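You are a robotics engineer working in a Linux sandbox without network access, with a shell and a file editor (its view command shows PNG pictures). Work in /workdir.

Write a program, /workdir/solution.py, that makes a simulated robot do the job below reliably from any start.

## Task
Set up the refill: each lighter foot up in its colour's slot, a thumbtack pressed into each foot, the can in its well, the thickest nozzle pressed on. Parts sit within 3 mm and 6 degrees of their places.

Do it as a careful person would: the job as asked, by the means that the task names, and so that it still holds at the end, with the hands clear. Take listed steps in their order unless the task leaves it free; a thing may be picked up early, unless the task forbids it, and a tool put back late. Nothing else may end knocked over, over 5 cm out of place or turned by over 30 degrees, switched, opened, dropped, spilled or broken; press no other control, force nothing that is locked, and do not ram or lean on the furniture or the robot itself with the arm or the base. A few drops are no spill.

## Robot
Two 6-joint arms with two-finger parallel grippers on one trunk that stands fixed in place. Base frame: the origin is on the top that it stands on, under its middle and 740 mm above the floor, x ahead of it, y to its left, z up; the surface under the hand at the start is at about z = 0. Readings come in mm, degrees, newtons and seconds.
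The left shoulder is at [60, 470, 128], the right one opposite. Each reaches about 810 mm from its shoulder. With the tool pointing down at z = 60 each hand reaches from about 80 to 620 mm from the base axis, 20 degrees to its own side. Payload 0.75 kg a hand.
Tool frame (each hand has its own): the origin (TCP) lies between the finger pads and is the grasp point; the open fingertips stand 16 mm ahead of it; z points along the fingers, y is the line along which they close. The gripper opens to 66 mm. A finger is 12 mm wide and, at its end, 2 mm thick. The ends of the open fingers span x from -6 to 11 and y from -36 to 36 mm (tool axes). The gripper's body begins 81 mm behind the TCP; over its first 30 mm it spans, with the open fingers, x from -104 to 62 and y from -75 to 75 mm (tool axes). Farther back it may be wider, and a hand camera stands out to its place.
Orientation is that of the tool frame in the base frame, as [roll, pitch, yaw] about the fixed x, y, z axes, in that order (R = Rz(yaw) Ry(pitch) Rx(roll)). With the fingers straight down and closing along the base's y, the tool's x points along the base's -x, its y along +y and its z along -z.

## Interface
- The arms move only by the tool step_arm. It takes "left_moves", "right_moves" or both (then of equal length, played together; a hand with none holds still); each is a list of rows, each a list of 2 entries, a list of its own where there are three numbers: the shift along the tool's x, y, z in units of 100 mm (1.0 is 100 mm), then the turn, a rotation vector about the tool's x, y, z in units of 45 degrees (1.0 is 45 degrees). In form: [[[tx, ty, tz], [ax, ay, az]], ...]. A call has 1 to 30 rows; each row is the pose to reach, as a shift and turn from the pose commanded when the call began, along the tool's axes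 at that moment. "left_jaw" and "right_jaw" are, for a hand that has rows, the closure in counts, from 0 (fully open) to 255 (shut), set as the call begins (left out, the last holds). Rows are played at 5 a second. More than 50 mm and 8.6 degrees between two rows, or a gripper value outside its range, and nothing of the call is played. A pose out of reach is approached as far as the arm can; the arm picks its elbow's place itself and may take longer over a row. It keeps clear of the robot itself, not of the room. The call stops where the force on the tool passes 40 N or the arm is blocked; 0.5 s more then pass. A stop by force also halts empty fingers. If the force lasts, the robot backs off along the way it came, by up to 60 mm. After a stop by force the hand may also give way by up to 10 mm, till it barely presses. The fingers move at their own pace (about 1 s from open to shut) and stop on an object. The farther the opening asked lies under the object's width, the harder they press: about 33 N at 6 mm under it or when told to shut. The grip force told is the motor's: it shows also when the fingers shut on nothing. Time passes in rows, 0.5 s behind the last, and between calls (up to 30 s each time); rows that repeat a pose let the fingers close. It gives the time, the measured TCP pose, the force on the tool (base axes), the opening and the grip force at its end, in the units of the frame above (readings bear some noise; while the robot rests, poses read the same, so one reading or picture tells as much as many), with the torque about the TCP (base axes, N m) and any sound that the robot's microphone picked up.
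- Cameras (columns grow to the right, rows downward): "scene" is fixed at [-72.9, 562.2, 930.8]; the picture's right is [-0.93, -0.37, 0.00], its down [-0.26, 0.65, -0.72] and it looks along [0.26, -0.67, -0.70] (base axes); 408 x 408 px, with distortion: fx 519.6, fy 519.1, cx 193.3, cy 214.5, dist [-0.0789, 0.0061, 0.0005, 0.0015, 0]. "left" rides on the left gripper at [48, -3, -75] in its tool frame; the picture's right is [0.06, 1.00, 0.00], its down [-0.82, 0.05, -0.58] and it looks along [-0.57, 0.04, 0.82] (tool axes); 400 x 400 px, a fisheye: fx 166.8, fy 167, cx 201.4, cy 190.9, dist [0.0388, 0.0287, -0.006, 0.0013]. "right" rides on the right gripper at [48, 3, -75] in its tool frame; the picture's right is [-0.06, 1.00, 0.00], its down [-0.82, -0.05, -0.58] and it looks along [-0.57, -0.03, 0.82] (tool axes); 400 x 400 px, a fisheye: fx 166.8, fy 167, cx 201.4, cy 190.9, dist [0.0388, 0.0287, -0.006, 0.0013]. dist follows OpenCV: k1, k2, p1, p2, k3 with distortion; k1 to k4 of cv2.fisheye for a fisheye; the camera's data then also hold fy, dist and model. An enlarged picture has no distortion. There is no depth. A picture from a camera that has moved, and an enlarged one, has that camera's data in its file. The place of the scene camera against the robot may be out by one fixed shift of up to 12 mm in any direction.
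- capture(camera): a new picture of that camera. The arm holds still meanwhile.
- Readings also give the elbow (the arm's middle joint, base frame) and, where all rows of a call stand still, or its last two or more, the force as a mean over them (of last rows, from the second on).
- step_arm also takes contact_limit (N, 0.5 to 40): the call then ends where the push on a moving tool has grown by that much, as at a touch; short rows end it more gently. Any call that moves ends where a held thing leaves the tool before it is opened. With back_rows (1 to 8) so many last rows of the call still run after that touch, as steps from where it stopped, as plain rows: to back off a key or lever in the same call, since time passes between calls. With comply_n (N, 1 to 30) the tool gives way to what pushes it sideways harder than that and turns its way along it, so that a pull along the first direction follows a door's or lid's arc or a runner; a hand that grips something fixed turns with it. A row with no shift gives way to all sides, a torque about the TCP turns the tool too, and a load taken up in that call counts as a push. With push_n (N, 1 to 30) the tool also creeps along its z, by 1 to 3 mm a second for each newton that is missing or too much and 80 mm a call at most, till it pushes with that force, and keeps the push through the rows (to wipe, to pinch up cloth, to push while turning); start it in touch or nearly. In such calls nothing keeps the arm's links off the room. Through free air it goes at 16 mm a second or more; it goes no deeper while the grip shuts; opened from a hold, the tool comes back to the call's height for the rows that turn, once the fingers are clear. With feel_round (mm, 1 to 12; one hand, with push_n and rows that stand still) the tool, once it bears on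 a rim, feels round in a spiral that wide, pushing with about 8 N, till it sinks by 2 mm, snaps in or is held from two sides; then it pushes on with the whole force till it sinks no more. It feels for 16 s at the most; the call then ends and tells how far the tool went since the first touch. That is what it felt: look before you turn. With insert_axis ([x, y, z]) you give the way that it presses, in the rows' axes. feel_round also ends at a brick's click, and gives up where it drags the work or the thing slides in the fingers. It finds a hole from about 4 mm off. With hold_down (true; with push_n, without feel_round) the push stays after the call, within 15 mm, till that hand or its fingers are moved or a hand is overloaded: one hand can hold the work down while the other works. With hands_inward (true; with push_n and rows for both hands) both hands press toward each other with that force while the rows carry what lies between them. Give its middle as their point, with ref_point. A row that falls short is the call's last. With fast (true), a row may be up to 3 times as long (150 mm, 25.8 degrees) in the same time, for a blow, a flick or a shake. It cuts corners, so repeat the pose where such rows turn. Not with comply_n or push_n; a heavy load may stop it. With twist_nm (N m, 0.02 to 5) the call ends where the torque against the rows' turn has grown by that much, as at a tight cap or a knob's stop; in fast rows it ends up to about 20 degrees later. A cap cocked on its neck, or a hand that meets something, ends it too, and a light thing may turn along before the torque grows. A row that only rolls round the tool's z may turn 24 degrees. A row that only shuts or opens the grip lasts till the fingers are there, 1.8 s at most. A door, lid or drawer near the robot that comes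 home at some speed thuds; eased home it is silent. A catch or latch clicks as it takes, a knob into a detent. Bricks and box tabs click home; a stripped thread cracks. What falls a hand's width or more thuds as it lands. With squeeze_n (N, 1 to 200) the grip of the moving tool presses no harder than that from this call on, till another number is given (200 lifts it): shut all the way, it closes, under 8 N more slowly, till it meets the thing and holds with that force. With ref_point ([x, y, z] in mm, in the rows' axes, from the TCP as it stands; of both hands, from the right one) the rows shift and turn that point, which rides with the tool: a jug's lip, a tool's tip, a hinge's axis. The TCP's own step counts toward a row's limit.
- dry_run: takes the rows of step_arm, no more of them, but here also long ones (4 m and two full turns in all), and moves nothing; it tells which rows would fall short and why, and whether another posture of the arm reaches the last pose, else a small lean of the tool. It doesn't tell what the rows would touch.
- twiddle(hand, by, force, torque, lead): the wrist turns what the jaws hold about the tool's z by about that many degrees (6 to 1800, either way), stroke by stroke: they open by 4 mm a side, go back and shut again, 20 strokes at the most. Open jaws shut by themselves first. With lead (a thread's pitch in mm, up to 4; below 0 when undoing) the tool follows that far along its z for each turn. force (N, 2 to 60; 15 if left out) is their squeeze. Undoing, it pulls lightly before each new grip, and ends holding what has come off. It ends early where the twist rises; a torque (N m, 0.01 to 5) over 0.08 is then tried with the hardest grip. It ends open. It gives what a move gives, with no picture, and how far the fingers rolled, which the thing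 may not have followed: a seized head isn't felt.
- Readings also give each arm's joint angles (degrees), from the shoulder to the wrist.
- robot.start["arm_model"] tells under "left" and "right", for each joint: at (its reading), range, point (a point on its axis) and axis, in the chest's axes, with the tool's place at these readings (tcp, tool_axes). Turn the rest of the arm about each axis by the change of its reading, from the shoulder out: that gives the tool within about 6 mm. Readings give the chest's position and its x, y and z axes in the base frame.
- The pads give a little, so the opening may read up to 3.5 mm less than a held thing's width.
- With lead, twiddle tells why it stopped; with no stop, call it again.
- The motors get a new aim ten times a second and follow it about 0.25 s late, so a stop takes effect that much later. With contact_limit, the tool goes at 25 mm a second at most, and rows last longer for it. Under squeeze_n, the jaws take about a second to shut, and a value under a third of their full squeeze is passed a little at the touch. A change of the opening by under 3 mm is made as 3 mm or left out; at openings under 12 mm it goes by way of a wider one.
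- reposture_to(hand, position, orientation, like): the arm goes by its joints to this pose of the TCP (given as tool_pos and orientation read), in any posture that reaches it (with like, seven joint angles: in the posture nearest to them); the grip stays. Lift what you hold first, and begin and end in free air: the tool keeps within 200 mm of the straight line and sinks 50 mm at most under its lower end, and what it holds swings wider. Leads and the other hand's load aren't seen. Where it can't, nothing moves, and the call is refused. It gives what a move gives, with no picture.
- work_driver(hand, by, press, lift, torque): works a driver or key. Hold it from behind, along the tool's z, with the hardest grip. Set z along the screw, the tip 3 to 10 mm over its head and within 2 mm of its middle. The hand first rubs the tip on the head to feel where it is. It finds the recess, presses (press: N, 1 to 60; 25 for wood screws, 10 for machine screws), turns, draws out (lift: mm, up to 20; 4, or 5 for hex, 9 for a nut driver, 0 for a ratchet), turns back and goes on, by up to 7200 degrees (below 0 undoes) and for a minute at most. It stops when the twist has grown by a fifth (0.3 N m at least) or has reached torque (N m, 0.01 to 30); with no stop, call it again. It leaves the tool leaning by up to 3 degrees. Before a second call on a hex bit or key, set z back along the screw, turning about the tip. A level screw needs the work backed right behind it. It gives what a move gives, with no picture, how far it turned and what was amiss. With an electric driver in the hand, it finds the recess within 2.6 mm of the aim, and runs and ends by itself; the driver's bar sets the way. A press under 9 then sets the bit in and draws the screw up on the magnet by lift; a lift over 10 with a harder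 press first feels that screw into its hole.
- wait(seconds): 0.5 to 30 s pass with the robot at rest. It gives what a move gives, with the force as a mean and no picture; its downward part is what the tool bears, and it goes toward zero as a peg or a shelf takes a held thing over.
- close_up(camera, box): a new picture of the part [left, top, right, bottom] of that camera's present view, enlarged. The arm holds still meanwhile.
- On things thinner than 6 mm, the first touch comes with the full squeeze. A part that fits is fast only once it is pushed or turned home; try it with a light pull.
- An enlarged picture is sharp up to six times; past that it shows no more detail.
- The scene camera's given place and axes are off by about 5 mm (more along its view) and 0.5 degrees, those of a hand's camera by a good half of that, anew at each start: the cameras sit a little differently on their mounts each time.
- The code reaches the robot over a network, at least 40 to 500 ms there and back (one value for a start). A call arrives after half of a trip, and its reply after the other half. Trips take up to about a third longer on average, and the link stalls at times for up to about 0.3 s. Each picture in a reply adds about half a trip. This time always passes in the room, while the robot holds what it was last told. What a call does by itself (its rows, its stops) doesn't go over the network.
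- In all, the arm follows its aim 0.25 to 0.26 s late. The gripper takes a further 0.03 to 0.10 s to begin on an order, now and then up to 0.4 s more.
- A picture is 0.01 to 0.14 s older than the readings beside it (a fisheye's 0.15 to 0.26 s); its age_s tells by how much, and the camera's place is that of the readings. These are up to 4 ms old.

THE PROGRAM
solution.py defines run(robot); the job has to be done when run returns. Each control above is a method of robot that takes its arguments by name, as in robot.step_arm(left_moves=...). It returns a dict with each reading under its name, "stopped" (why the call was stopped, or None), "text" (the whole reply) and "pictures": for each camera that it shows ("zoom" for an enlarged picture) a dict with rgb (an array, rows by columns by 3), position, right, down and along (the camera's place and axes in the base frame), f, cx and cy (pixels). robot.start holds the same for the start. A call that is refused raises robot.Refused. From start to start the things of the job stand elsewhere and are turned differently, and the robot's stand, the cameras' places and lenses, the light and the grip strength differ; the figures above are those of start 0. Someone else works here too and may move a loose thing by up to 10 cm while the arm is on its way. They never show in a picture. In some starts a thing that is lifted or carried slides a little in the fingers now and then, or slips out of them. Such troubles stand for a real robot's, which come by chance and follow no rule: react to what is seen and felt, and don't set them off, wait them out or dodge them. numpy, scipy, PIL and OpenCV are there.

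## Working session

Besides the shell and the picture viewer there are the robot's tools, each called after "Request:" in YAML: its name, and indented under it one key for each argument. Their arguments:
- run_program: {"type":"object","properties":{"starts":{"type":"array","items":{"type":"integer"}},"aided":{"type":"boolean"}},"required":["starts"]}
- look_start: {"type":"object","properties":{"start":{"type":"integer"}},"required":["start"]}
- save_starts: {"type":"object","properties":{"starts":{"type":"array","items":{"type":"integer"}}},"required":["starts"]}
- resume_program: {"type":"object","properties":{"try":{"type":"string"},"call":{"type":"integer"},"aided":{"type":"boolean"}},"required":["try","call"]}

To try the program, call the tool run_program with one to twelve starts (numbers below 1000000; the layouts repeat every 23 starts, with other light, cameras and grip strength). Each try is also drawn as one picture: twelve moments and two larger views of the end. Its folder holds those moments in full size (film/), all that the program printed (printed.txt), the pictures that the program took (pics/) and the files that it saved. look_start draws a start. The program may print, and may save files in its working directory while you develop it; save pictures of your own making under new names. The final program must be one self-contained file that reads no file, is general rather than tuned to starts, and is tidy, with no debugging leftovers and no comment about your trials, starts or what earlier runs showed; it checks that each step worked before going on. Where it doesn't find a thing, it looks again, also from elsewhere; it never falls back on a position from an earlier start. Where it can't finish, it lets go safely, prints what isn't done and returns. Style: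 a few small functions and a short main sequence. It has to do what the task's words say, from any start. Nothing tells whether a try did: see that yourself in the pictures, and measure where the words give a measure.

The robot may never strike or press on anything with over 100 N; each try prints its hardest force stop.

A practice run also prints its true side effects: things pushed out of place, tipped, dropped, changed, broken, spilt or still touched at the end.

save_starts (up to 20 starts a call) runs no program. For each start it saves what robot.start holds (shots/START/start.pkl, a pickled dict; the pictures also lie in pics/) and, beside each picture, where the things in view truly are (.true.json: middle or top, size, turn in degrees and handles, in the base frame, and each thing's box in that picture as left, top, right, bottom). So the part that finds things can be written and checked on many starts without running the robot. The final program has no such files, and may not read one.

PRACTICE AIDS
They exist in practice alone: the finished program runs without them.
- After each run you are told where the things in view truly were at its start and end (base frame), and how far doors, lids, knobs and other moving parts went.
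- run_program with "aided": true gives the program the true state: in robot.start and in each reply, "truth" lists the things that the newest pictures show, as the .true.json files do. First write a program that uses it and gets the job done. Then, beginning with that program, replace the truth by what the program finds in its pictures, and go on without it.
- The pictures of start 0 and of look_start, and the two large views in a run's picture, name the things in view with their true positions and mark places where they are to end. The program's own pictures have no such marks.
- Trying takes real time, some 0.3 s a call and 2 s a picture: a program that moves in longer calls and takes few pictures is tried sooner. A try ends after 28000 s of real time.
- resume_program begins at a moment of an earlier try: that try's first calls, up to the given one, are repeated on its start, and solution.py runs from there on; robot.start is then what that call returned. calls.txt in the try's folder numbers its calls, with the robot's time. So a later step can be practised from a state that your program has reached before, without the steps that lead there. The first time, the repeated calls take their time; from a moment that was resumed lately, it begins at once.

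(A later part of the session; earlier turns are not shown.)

```bash
cd /workdir; ls; wc -l src/*.py ex/*.py *.py; cat build.sh; cat src/a_base.py src/b_view.py src/c_hand.py
```

```text
__pycache__
an1.py
an2.py
an3.py
build.sh
cache
cal0.py
cal1.py
core.py
dev.py
ex
g1.py
g2.py
mont.py
off.py
pics
plot.py
runs
shots
solution.py
src
start0
tmp
    60 src/a_base.py
    97 src/b_view.py
   183 src/c_hand.py
    86 src/d_rack.py
   116 src/e_shape.py
    79 src/f_room.py
   117 src/g_find.py
    21 ex/e1.py
    22 ex/e2.py
    26 ex/e3.py
    39 ex/e4.py
    40 ex/e5.py
    12 ex/e6.py
    23 ex/e7.py
    15 ex/e8.py
    18 ex/e9.py
     0 ex/none.py
   100 ex/util.py
    25 an1.py
    10 an2.py
    15 an3.py
    81 cal0.py
    28 cal1.py
   738 core.py
    71 dev.py
    41 g1.py
    47 g2.py
    11 mont.py
    26 off.py
    13 plot.py
   853 solution.py
  3013 total
#!/bin/bash
# build.sh experiment.py -> solution.py = core + experiment
cd /workdir; cat src/[a-y]_*.py > core.py; cat core.py ex/util.py "$@" > solution.py
import itertools
from typing import NamedTuple

import cv2
import numpy as np
from scipy.ndimage import binary_fill_holes, gaussian_filter1d, map_coordinates
from scipy.optimize import least_squares
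from scipy.spatial.transform import Rotation

X, Y, UP = np.eye(3)


class Trouble(Exception):
    """A step did not work."""


# ---------------------------------------------------------------- poses (4 x 4; mm, degrees)

def pose(place=(0, 0, 0), turn=(0, 0, 0)):
    result = np.eye(4)
    result[:3, :3] = cv2.Rodrigues(np.radians(np.array(turn, float)))[0]
    result[:3, 3] = place
    return result


def inverse(frame):
    return np.linalg.inv(frame)


def carry(frame, points):
    return np.asarray(points, float) @ frame[:3, :3].T + frame[:3, 3]


def gap(start, goal):
    """Shift and turn (base axes) that lead from one pose to another."""
    turn = Rotation.from_matrix(goal[:3, :3] @ start[:3, :3].T).as_rotvec(degrees=True)
    return np.r_[goal[:3, 3] - start[:3, 3], turn]


def moved(frame, shift, turn=(0, 0, 0)):
    result = pose(turn=turn) @ frame
    result[:3, 3] = frame[:3, 3] + shift
    return result


def raised(frame, floor):
    return moved(frame, max(0, floor - frame[2, 3]) * UP)


def tool_pose(place, heading=0, lean=0, roll=0):
    """Fingers down, then leaning toward the heading; at roll 0 the camera is on the low side."""
    return pose(place, heading * UP) @ pose(turn=(180 - lean) * Y) @ pose(turn=roll * UP)


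def bearing(vector):
    return np.degrees(np.arctan2(vector[1], vector[0]))


def length(vector):
    return np.linalg.norm(vector, axis=-1)


# ---------------------------------------------------------------- pictures

class View:
    """An enlarged picture and the pose of its camera."""

    def __init__(self, picture, camera):
        self.rgb, self.camera = picture["rgb"], camera
        self.lens = np.array([[picture["f"], 0, picture["cx"]], [0, picture["f"], picture["cy"]], [0, 0, 1]])

    def pixels(self, points, camera=None):
        seen = carry(inverse(self.camera if camera is None else camera), points) @ self.lens.T
        return seen[..., :2] / np.maximum(seen[..., 2:], 1)

    def rays(self, pixels):
        ways = np.insert(np.asarray(pixels, float), 2, 1, -1) @ inverse(self.lens).T @ self.camera[:3, :3].T
        return ways / length(ways)[..., None]

    def on_level(self, pixels, z):
        ways, eye = self.rays(pixels), self.camera[:3, 3]
        return eye + ways * (z - eye[2]) / np.minimum(ways[..., 2:], -1e-3)

    def holds(self, points, margin=2):
        return (np.abs(self.pixels(points) - len(self.rgb) / 2) < len(self.rgb) / 2 - margin).all(-1)

    def sample(self, pixels):
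        return np.stack([map_coordinates(plane, [pixels[..., 1], pixels[..., 0]], float, order=1, mode="nearest")
                         for plane in self.rgb.transpose(2, 0, 1)], -1)


def nearest_edges(view, pixels, normals, reach):
    """The strongest step of colour within reach of each pixel, along its normal."""
    steps = np.arange(-reach - 2, reach + 2.1, 0.5)
    colours = view.sample(pixels[:, None] + normals[:, None] * steps[:, None])
    slope = length(gaussian_filter1d(colours, 1.5, axis=1, order=1))
    best = np.argmax((slope * np.exp(-0.5 * (steps / reach) ** 2))[:, 4:-4], 1) + 4
    before, peak, after = (slope[np.arange(len(best)), best + k] for k in (-1, 0, 1))
    offset = steps[best] + 0.25 * np.clip((before - after) / (before - 2 * peak + after - 1e-9), -1, 1)
    return pixels + normals * offset[:, None], peak > 2


def fit_edges(views, outlines, placed, spread, reaches):
    """Moves outlines(view, pose), pairs of points close together on a thing's edges, onto the pictures' edges.
    Gives placed(values) for the best values, their covariance and the share of the outlines then on an edge."""
    values, spread = np.zeros(len(spread)), np.maximum(spread, 1e-3)
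    for reach in reaches:
        matches, count = [], 0
        for view in views:
            pairs = outlines(view, placed(values))
            ends = view.pixels(carry(placed(values), pairs))
            normals = (ends[:, 1] - ends[:, 0])[:, ::-1] * [1, -1]
            normals /= length(normals)[:, None]
            edges, clear = nearest_edges(view, ends[:, 0], normals, reach)
            clear &= view.holds(carry(placed(values), pairs[:, 0]), reach + 2)
            matches.append((view, pairs[clear, 0], edges[clear], normals[clear]))
            count += len(pairs)

        def misses(v):
            return np.concatenate([((view.pixels(carry(placed(v), points)) - edges) * normals).sum(1)
                                   for view, points, edges, normals in matches])
        fit = least_squares(lambda v: np.r_[misses(v), 0.3 * v / spread], values, loss="cauchy", f_scale=reach / 6)
        values = fit.x
    doubt = inverse(fit.jac.T @ fit.jac + np.diag(0.01 / spread ** 2))
    return placed(values), doubt, np.sum(np.abs(misses(values)) < 0.7) / max(count, 1)


def polygon_edges(corners, step, closed=True):
    corners = np.array(corners, float)
    pairs = []
    for start, end in zip(corners, np.roll(corners, -1, 0)[:None if closed else -1]):
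        count = max(2, int(length(end - start) / step))
        shares = (np.arange(count)[:, None, None] + [[0.5], [0.51]]) / count
        pairs.append(start + shares * (end - start))
    return np.concatenate(pairs)


def rectangle(x, y, z, dx, dy):
    return [(x + a * dx / 2, y + b * dy / 2, z) for a, b in ((-1, -1), (1, -1), (1, 1), (-1, 1))]


# Hue range (degrees) and least saturation, once the table is made grey.
HUES = {"red": (335, 375, 0.5), "yellow": (38, 62, 0.5), "purple": (245, 305, 0.3),
        "blue": (185, 230, 0.3), "green": (80, 175, 0.25), "wood": (12, 39, 0.3)}


def coloured(view, name):
    hue, saturation, value = cv2.split(cv2.cvtColor((view.rgb / view.grey).astype(np.float32), cv2.COLOR_RGB2HSV))
    low, high, least = HUES[name]
    return ((hue - low) % 360 < high - low) & (saturation > least) & (value > 0.08)


def blobs(view, mask, z, least, most):
    """Outlines, laid on the level z, of the mask's whole patches with an area (mm²) in the range."""
    contours = cv2.findContours(mask.astype(np.uint8), cv2.RETR_EXTERNAL, cv2.CHAIN_APPROX_NONE)[0]
    outlines = [view.on_level(c[:, 0], z) for c in contours if len(c) > 8 and 0 < c.min() and c.max() < len(mask) - 1]
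    return [o for o in outlines if least < cv2.contourArea(o[:, :2].astype(np.float32)) < most]


# ---------------------------------------------------------------- arms

JOINTS = [0, 1, 3, 4, 5, 6]
CAMERA_PLACE = {"left": (47.5, -2.9, -75.1), "right": (47.55, 2.85, -75.2)}
# What the readings don't tell: joint zeros, sag under gravity, the camera's seat.
FAULT_SPREAD = np.array([0.5, 1, 1, 3, 3, 3] + [1e-3, 1, 1, 1, 1, 1e-3] + [2.5] * 3 + [0.3] * 3)
PLAY = np.array([0.75, 1.8, 1.05, 1.5, 1.5, 1.8])  # enough to take up each joint's friction
TRAVEL_Z = 190
SIGHT = np.array([-0.2, 0, 0.9797])  # clear of the fingers and near the middle of the lens


def camera_pose(picture):
    result = pose(picture["position"])
    result[:3, :3] = Rotation.from_matrix(np.c_[picture["right"], picture["down"], picture["along"]]).as_matrix()
    return result


class Hand:
    """One arm with its gripper and camera. Its poses are true ones: readings put right by self.faults."""

    def __init__(self, robot, side):
        self.robot, self.side, self.reply, self.heard = robot, side, robot.start, ""
        model = robot.start["arm_model"][side]
        self.zero, self.limits, axes, points = (np.array(model[k])[JOINTS] for k in ("at", "range", "axis", "point"))
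        self.axes = axes / length(axes)[:, None]
        self.home = self.read_pose()
        self.points = points + self.home[:3, 3] - model["tcp"]
        self.base, self.grey = np.eye(4), None
        self.log = []
        self.fisheye = robot.start["pictures"][side]
        self.mount = inverse(self.home) @ camera_pose(self.fisheye)
        self.picture_shift = self.home[:3, :3] @ (self.mount[:3, 3] - CAMERA_PLACE[side])
        self.mount[:3, 3] = CAMERA_PLACE[side]
        self.faults = np.zeros(len(FAULT_SPREAD))

    def call(self, control, **arguments):
        self.reply = getattr(self.robot, control)(**arguments)
        self.heard += self.reply.get("heard") or ""
        return self.reply

    def read(self, name):
        return np.array(self.reply[f"{self.side}_{name}"])

    def read_pose(self):
        return pose(self.read("tool_pos"), Rotation.from_euler("xyz", self.read("orientation"), True).as_rotvec(True))

    def joints(self):
        return self.read("joint angles")[JOINTS]

    def chain(self, joints):
        """The tool's pose, and its shift and turn for a degree of each joint."""
        frame, axes, points = np.eye(4), [], []
        for axis, point, angle in zip(self.axes, self.points, joints - self.zero):
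            axes.append(frame[:3, :3] @ axis)
            points.append(carry(frame, point))
            frame = frame @ pose(point, axis * angle) @ pose(-point)
        tool = frame @ self.home
        return tool, np.c_[np.radians(np.cross(axes, tool[:3, 3] - points)), axes].T

    def correction(self, joints, faults=None):
        """Takes a pose as it is read to the true one, both in the robot's base frame."""
        faults = self.faults if faults is None else faults
        tool, rates = self.chain(joints)
        weight = -(rates[2] + np.cross(rates[3:].T, -100 * np.radians(tool[:3, 2]))[:, 2]) / np.radians(300)
        return self.chain(joints + faults[:6] + faults[6:12] * weight)[0] @ inverse(tool)

    def seat(self, faults=None):
        """The camera's true pose in the tool frame."""
        faults = self.faults if faults is None else faults
        return moved(self.mount, faults[12:15], faults[15:])

    def where(self):
        return self.base @ self.correction(self.joints()) @ self.read_pose()

    def solve(self, goal, spare=8):
        """Joint angles that bring the tool to the goal with degrees to spare, wrist and elbow bent; else None."""
        goal = inverse(self.base) @ goal
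        wrist = carry(goal, [0, 0, -200]) - self.points[1]
        joints = np.array([bearing(wrist) * self.axes[0, 2], 0, 90, 0, 80, 0])
        for _ in range(40):
            tool, rates = self.chain(joints)
            miss = gap(tool, goal)
            if length(miss) < 0.05:
                break
            step = np.linalg.solve(rates.T @ rates + 1e-3 * np.eye(6), rates.T @ miss)
            joints += step * min(1, 25 / np.abs(step).max())
        else:
            return None
        if joints[4] < 0:
            joints[3:] = joints[3] + 180, -joints[4], joints[5] + 180
        joints = (joints + 180) % 360 - 180
        lowest = np.maximum(self.limits[:, 0], [-180, -180, 36, -180, 14, -180])
        return joints if np.all((lowest + spare < joints) & (joints < self.limits[:, 1] - spare)) else None

    def reaches(self, goal):
        return all(self.solve(tool) is not None for tool in (goal, raised(goal, TRAVEL_Z)))

    def play(self, steps, jaw=None, **options):
        """Plays shifts and turns (base axes), each counted from where the hand is now."""
        axes = self.where()[:3, :3]
        options[f"{self.side}_moves"] = [[(s[:3] @ axes / 100).tolist(), (s[3:] @ axes / 45).tolist()] for s in steps]
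        if jaw is not None:
            options[f"{self.side}_jaw"] = int(jaw)
        return self.call("step_arm", **options)["stopped"]

    def follow(self, path):
        for first in range(0, len(path), 28):
            here = self.where() if first == 0 else path[first - 1]
            if self.play([gap(here, p) for p in path[first:first + 28]]):
                raise Trouble(f"the {self.side} arm was stopped: {self.reply['stopped']}")

    def move(self, goal, pace=1.0):
        """Goes straight to the goal."""
        here = self.where()
        way = gap(here, goal)
        self.follow([moved(here, s * way[:3], s * way[3:]) for s in eased(way, pace)])

    def route(self, goal, floor):
        """Poses that lead to the goal by the joints, with the tool raised to the floor."""
        start, end = self.joints(), self.solve(goal, 1)
        if end is None:
            raise Trouble(f"the {self.side} arm can't reach {goal[:3, 3].round()}")
        coarse = [self.base @ self.chain(q)[0] for q in np.linspace(start, end, 9)]
        way = sum(np.abs(gap(a, b)) for a, b in zip(coarse, coarse[1:]))
        ends = gap(coarse[0], self.where()), gap(coarse[-1], goal)
        path = []
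        for share in eased(way, 1.0):
            rest = (1 - share) * ends[0] + share * ends[1]
            path.append(raised(moved(self.base @ self.chain(start + share * (end - start))[0], rest[:3], rest[3:]), floor))
        return path

    def close_in(self, goal, tolerance, tip=(0, 0, 0), tries=6):
        """Comes down to the goal again and again, every joint moving one way so that its friction is the same
        each time, till the tip (tool frame) is within the tolerance of its place."""
        way = gap(self.where(), goal)
        if length(way[:3]) > 10 or length(way[3:]) > 3:
            self.move(moved(goal, 6 * UP), 0.6)
        rates = self.chain(self.joints())[1]
        back = -rates @ (np.copysign(PLAY, np.linalg.solve(rates, np.r_[-UP, 0, 0, 0]))) + np.r_[4 * UP, 0, 0, 0]
        for attempt in range(tries):
            way = gap(self.where(), goal) * (1 if attempt < 2 else 0.6)
            self.play([(way + back) * share for share in (0.3, 0.7, 1)]
                      + [way + back * share ** 2 for share in np.linspace(1, 0, 17)])
            miss = carry(goal, tip) - carry(self.where(), tip)
            self.log.append(miss.round(1))
            if length(miss * [1, 1, 0.5]) < tolerance:
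                break

    def wait(self, seconds):
        self.call("wait", seconds=seconds)

    def jaws(self, opening, **options):
        self.play([np.zeros(6)] * 3, jaw=np.clip(255 * (1 - opening / 66), 0, 255), **options)
        return float(self.read("width"))

    def facing(self, point, distance, heading=0, lean=0, roll=0):
        """The tool pose whose camera has the point at that distance."""
        return tool_pose(point, heading, lean, roll) @ pose(-distance * SIGHT - self.mount[:3, 3])

    def look(self, point, radius):
        """An enlarged picture of what lies within the radius of the point."""
        eye, lens = carry(inverse(self.where() @ self.seat()), point), self.fisheye
        angle = np.arctan2(length(eye[:2]), eye[2])
        reach = lens["f"] * angle * np.polyval(np.r_[lens["dist"][::-1], 1], angle ** 2)
        offset = min(reach, 140) * eye[:2] / length(eye[:2])
        widest = (np.sqrt(2 * 180 ** 2 - np.ptp(np.abs(offset)) ** 2) - np.abs(offset).sum()) / 2
        half = np.clip(lens["f"] * np.arctan2(radius, length(eye)), 25, widest)
        middle = offset + [lens["cx"], lens["cy"]]
        picture = self.robot.close_up(camera=self.side, box=np.r_[middle - half, middle + half].tolist())["pictures"]["zoom"]
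        read = moved(camera_pose(picture), -self.picture_shift) @ inverse(self.mount)
        view = View(picture, self.base @ self.correction(self.joints()) @ read @ self.seat())
        view.joints, view.read, view.scale = self.joints(), read, length(eye) / picture["f"]
        view.grey = table_grey(view) if self.grey is None else self.grey
        view.fingers = [carry(self.where(), finger) for finger in fingers(self.read("width"))]
        return view


def eased(way, pace):
    """Shares of a way, row by row, that start and end gently."""
    rows = int(2 + max(length(way[:3]) / 24, length(way[3:]) / 4.5) / pace)
    return (1 - np.cos(np.pi * np.arange(1, rows + 1) / rows)) / 2
```

```bash
cd /workdir; cat src/d_rack.py src/e_shape.py
```

```text
# ---------------------------------------------------------------- the rack, and calibration on it
# From here on the origin lies on the table under the rack's middle, x away from the robot, y to the left.

RACK_TOP = 36
PATCH_X, SLOT_X, SLOT_YS, WELL = -22, 6, (90, 40, -10), (0, -75)
COLOURS = ("red", "yellow", "purple")
PATCH_EDGES = np.concatenate([polygon_edges(rectangle(PATCH_X, y, RACK_TOP + 0.5, 18, 28), 3) for y in SLOT_YS])
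RACK_EDGES = np.concatenate([PATCH_EDGES, polygon_edges(rectangle(-0.1, 0, RACK_TOP, 71.7, 229.5), 5),
                             polygon_edges(rectangle(-110.1, 0, 14, 29.8, 249.6), 8)])


def table_grey(view):
    pixels = view.rgb.reshape(-1, 3).astype(float)
    dull = (np.ptp(pixels, axis=1) < 0.35 * pixels.max(1)) & (pixels.max(1) > 60)
    return np.median(pixels[dull], 0)


def patch_rows(view):
    """Poses of the rack that would explain three coloured patches in a row."""
    spots = [[o.mean(0) for o in blobs(view, coloured(view, c), RACK_TOP, 280, 750)] for c in COLOURS]
    for row in itertools.product(*spots):
        left, middle, right = sorted(row, key=lambda spot: -spot[1])
        if abs(length(left - right) - 100) < 14 and length(left + right - 2 * middle) < 10:
            yield pose(middle, (bearing(left - right) - 90) * UP) @ pose((-PATCH_X, -SLOT_YS[1], -RACK_TOP))


def sight_rack(view, guesses):
    """The rack's pose as this view has it, with a weight for its six values; None if it isn't seen well."""
    best, best_share = None, 0.6
    for rack in guesses:
        for edges, tilt, reaches in ((PATCH_EDGES, 0.7, (8, 6, 4)), (RACK_EDGES, 4, (8, 6, 4, 3, 2))):
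            rack, doubt, share = fit_edges([view], lambda *_: edges, lambda v: rack @ pose(v[:3], v[3:]),
                                           [20, 20, 20, tilt, tilt, 4], reaches)
        if share > best_share:
            doubt += np.diag([0.25, 0.25, 0.25, 0.05, 0.05, 0.05]) ** 2
            best, best_share = (rack, inverse(np.linalg.cholesky(doubt))), share
    view.share = best_share
    return best


def calibrate(hand, sightings):
    """Finds the arm's faults and its base's pose that agree best with its sightings of the rack."""
    spread = np.r_[FAULT_SPREAD, 50, 50, 0.5, 1]

    def base(v):
        return pose(v[-4:-1], v[-1] * UP)

    def misses(v):
        faults = v[:-4]
        return [weight @ gap(np.eye(4), base(v) @ hand.correction(view.joints, faults) @ view.read @ hand.seat(faults) @ seen)
                for view, seen, weight in sightings]
    usual = np.r_[0 * hand.faults, hand.base[:2, 3], 0, 0]
    now = np.r_[hand.faults, hand.base[:3, 3], bearing(hand.base[:, 0])]
    values = least_squares(lambda v: np.r_[np.ravel(misses(v)), (v - usual) / spread], now,
                           x_scale=spread, loss="soft_l1", f_scale=2, ftol=1e-4).x
    hand.faults, hand.base = values[:-4], base(values)
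    hand.misses = np.array(misses(values))


# Heading, lean, roll and distance of the looks at the rack.
RACK_LOOKS = {
    "right": [(0, -10, 0, 290), (0, 0, 60, 290), (0, 0, 100, 280), (45, 20, 130, 290), (60, 40, 60, 300),
              (60, 20, 0, 270), (90, 25, -40, 280), (45, 20, -120, 280), (0, 0, -50, 280), (-30, 25, -30, 280),
              (-60, 20, 30, 280), (0, 15, 0, 260), (0, 38, 0, 300)],
    "left": [(-80, 35, 0, 310), (-80, 40, 60, 320), (-50, 35, 0, 310), (-40, 45, 40, 350), (-80, 35, -60, 310),
             (-90, 45, 0, 340), (-80, 50, -130, 330), (-110, 45, 0, 360)]}


def learn_arm(hand):
    """Looks at the rack from many sides and calibrates the arm on it."""
    middle, sightings = np.array([-30, 0, 30]), []
    for heading, lean, roll, distance in RACK_LOOKS[hand.side]:
        goal = hand.facing(middle, distance, heading, lean, roll)
        if not hand.reaches(goal):
            continue
        hand.follow(hand.route(goal, TRAVEL_Z))
        hand.wait(1)
        view = hand.look(middle, 130)
        found = sight_rack(view, [np.eye(4), *patch_rows(view)])
        if found:
            sightings.append((view, inverse(view.camera) @ found[0], found[1]))
            calibrate(hand, sightings)
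    hand.sightings = sightings
    hand.grey = np.median([view.grey for view, _, _ in sightings], 0)


# ---------------------------------------------------------------- shapes, and fitting them to pictures
# A shape is a list of convex pieces. A part's z points up once it is in its place.

def turned(*pieces, flat=1.0):
    """A solid of revolution from pieces of (height, radius), flattened along x."""
    angles = np.linspace(0, 2 * np.pi, 32, endpoint=False)
    return [np.concatenate([np.c_[flat * r * np.cos(angles), r * np.sin(angles), np.full(32, z)] for z, r in piece])
            for piece in pieces]


def block(low, high):
    return np.array(list(itertools.product(*zip(low, high))), float)


LIGHTER = turned([(0, 12.0), (-1, 12.4), (-70, 12.4)], flat=0.555)
TACK = turned([(0, 4.45), (0.8, 4.45), (2.3, 3.6), (3.7, 2.3)], [(3.7, 2.3), (9.8, 2)],
              [(9.8, 2), (10.4, 3), (11.4, 3.65), (12.1, 3.65), (12.9, 3.2), (13.1, 1.5)])
NOZZLE = turned([(0, 3.7), (0.6, 3.8), (3.2, 3.65), (4.6, 2.65)], [(4.6, 2.65), (10.8, 2.55), (13, 1.7)])
CAN = turned([(2, 19.3), (114.7, 19.3)])


def painted(view, pieces, grow=0):
    image = np.zeros(view.rgb.shape[:2], np.uint8)
    for piece in pieces:
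        hull = cv2.convexHull((view.pixels(piece).clip(-3e4, 3e4) * 16).astype(np.int32))
        cv2.fillConvexPoly(image, hull, 1, shift=4)
    return cv2.dilate(image, np.ones((2 * grow + 1,) * 2)) > 0


def rim_points(view, shape, frame, hidden):
    """Points of the shape that lie on its outline in this view."""
    points = []
    for piece in shape:
        hull = cv2.convexHull(view.pixels(carry(frame, piece)).astype(np.float32), returnPoints=False)[:, 0]
        pairs = polygon_edges(piece[hull], np.ptp(piece, axis=0).max() / 30)
        points.append(pairs[:, 0])
    points = np.concatenate(points)
    points = points[view.holds(carry(frame, points), 4)]
    inner = cv2.erode(painted(view, [carry(frame, piece) for piece in shape]).astype(np.uint8), np.ones((5, 5))) > 0
    column, row = view.pixels(carry(frame, points)).round().astype(int).T
    return points[~(inner | hidden)[row, column]]


def fit_shape(views, masks, shape, frame, spread, covers=()):
    """Moves the shape onto the masks, by about the spread at most and heedless of what the covers hide.
    Gives its pose and how well it then agrees with them (0 to 1)."""
    fields = [cv2.distanceTransform((~m).astype(np.uint8), cv2.DIST_L2, 5) - cv2.distanceTransform(m.astype(np.uint8), cv2.DIST_L2, 5)
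              for m in masks]
    hidden = [painted(view, covers, 3) for view in views]
    values, spread = np.zeros(6), np.maximum(spread, 1e-3)

    def placed(v):
        return moved(frame, v[:3], v[3:])
    for slack in (12, 6, 3, 1.5, 1):
        rims = [rim_points(view, shape, placed(values), h) for view, h in zip(views, hidden)]

        def misses(v):
            off = np.concatenate([map_coordinates(field, view.pixels(carry(placed(v), rim)).T[::-1], order=1, mode="nearest")
                                  for view, field, rim in zip(views, fields, rims)])
            return np.r_[np.sign(off) * np.sqrt(np.log1p((off / slack) ** 2)), 2 * v / spread]
        values = least_squares(misses, values, x_scale=spread, max_nfev=12, ftol=1e-4).x
    shared = joint = 0
    for view, mask, h in zip(views, masks, hidden):
        pieces = [carry(placed(values), piece) for piece in shape]
        inside, near = painted(view, pieces), painted(view, pieces, 12)
        shared += np.sum(inside & mask & ~h)
        joint += np.sum((inside | mask & near) & ~h)
    return placed(values), shared / max(joint, 1)


def filled(mask):
    """The mask without specks and without the holes that highlights leave."""
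    mask = cv2.morphologyEx(mask.astype(np.uint8), cv2.MORPH_OPEN, np.ones((3, 3)))
    return binary_fill_holes(mask)


def mask_of(view, colour):
    if colour != "black":
        return filled(coloured(view, colour))
    value = cv2.GaussianBlur((view.rgb / view.grey).max(2), (0, 0), 0.8)
    around = cv2.morphologyEx(value, cv2.MORPH_CLOSE, np.ones((int(10 / view.scale) | 1,) * 2))
    return filled(value < np.clip(0.45 * around, 0.24, 0.45))


def lying(place, heading, dip=0):
    """A part on its side, with its lower end toward the heading and raised by dip."""
    return pose(place, heading * UP) @ pose(turn=-(90 + dip) * Y) @ pose(turn=180 * UP)


def can_edges(view, frame):
    """The rims and the stem of the can's top, as far as they face this view."""
    front = bearing(carry(inverse(frame), view.camera[:3, 3]))
    rims = []
    for radius, z, span in ((19.6, 117.8, 90), (17.5, 117.8, 90), (19.6, 114.7, 55), (13.55, 127.3, 175),
                            (10.9, 127.3, 175), (13.55, 125, 55), (4.85, 127.3, 100), (1.4, 139.4, 160)):
        angles = np.radians(front + np.linspace(-span, span, 8 + int(radius * span / 90)))[:, None] + [0, 0.01]
        rims.append(np.stack([radius * np.cos(angles), radius * np.sin(angles), np.full(angles.shape, z)], -1))
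    sides = [carry(pose(turn=front * UP), polygon_edges([(0, y, 129), (0, y, 138)], 1.2, False)) for y in (1.4, -1.4)]
    return np.concatenate(rims + sides)


def fit_can(views, frame, reach, spread):
    """Searches within the reach of the frame for the can's top. Gives its pose and how well it is seen (0 to 1)."""
    shifts = np.array([(x, y, 0) for x, y in itertools.product(np.linspace(-reach, reach, min(61, 2 * int(reach) + 1)), repeat=2)])
    strength = 0
    for view in views:
        ends = view.pixels(carry(frame, can_edges(view, frame)) + shifts[:, None, None])
        across = (ends[..., 1, :] - ends[..., 0, :])[..., ::-1] * [1, -1]
        across *= 2 / length(across)[..., None]
        steps = length(view.sample(ends[..., 0, :] + across) - view.sample(ends[..., 0, :] - across))
        strength = strength + np.minimum(steps, 40).mean(1)
    top = moved(frame, shifts[np.argmax(strength)]) @ pose(127 * UP)
    frame, _, share = fit_edges(views, can_edges, lambda v: moved(top, v[:3], v[3:]) @ pose(-127 * UP), spread, (5, 3, 2, 2))
    return frame, share
```

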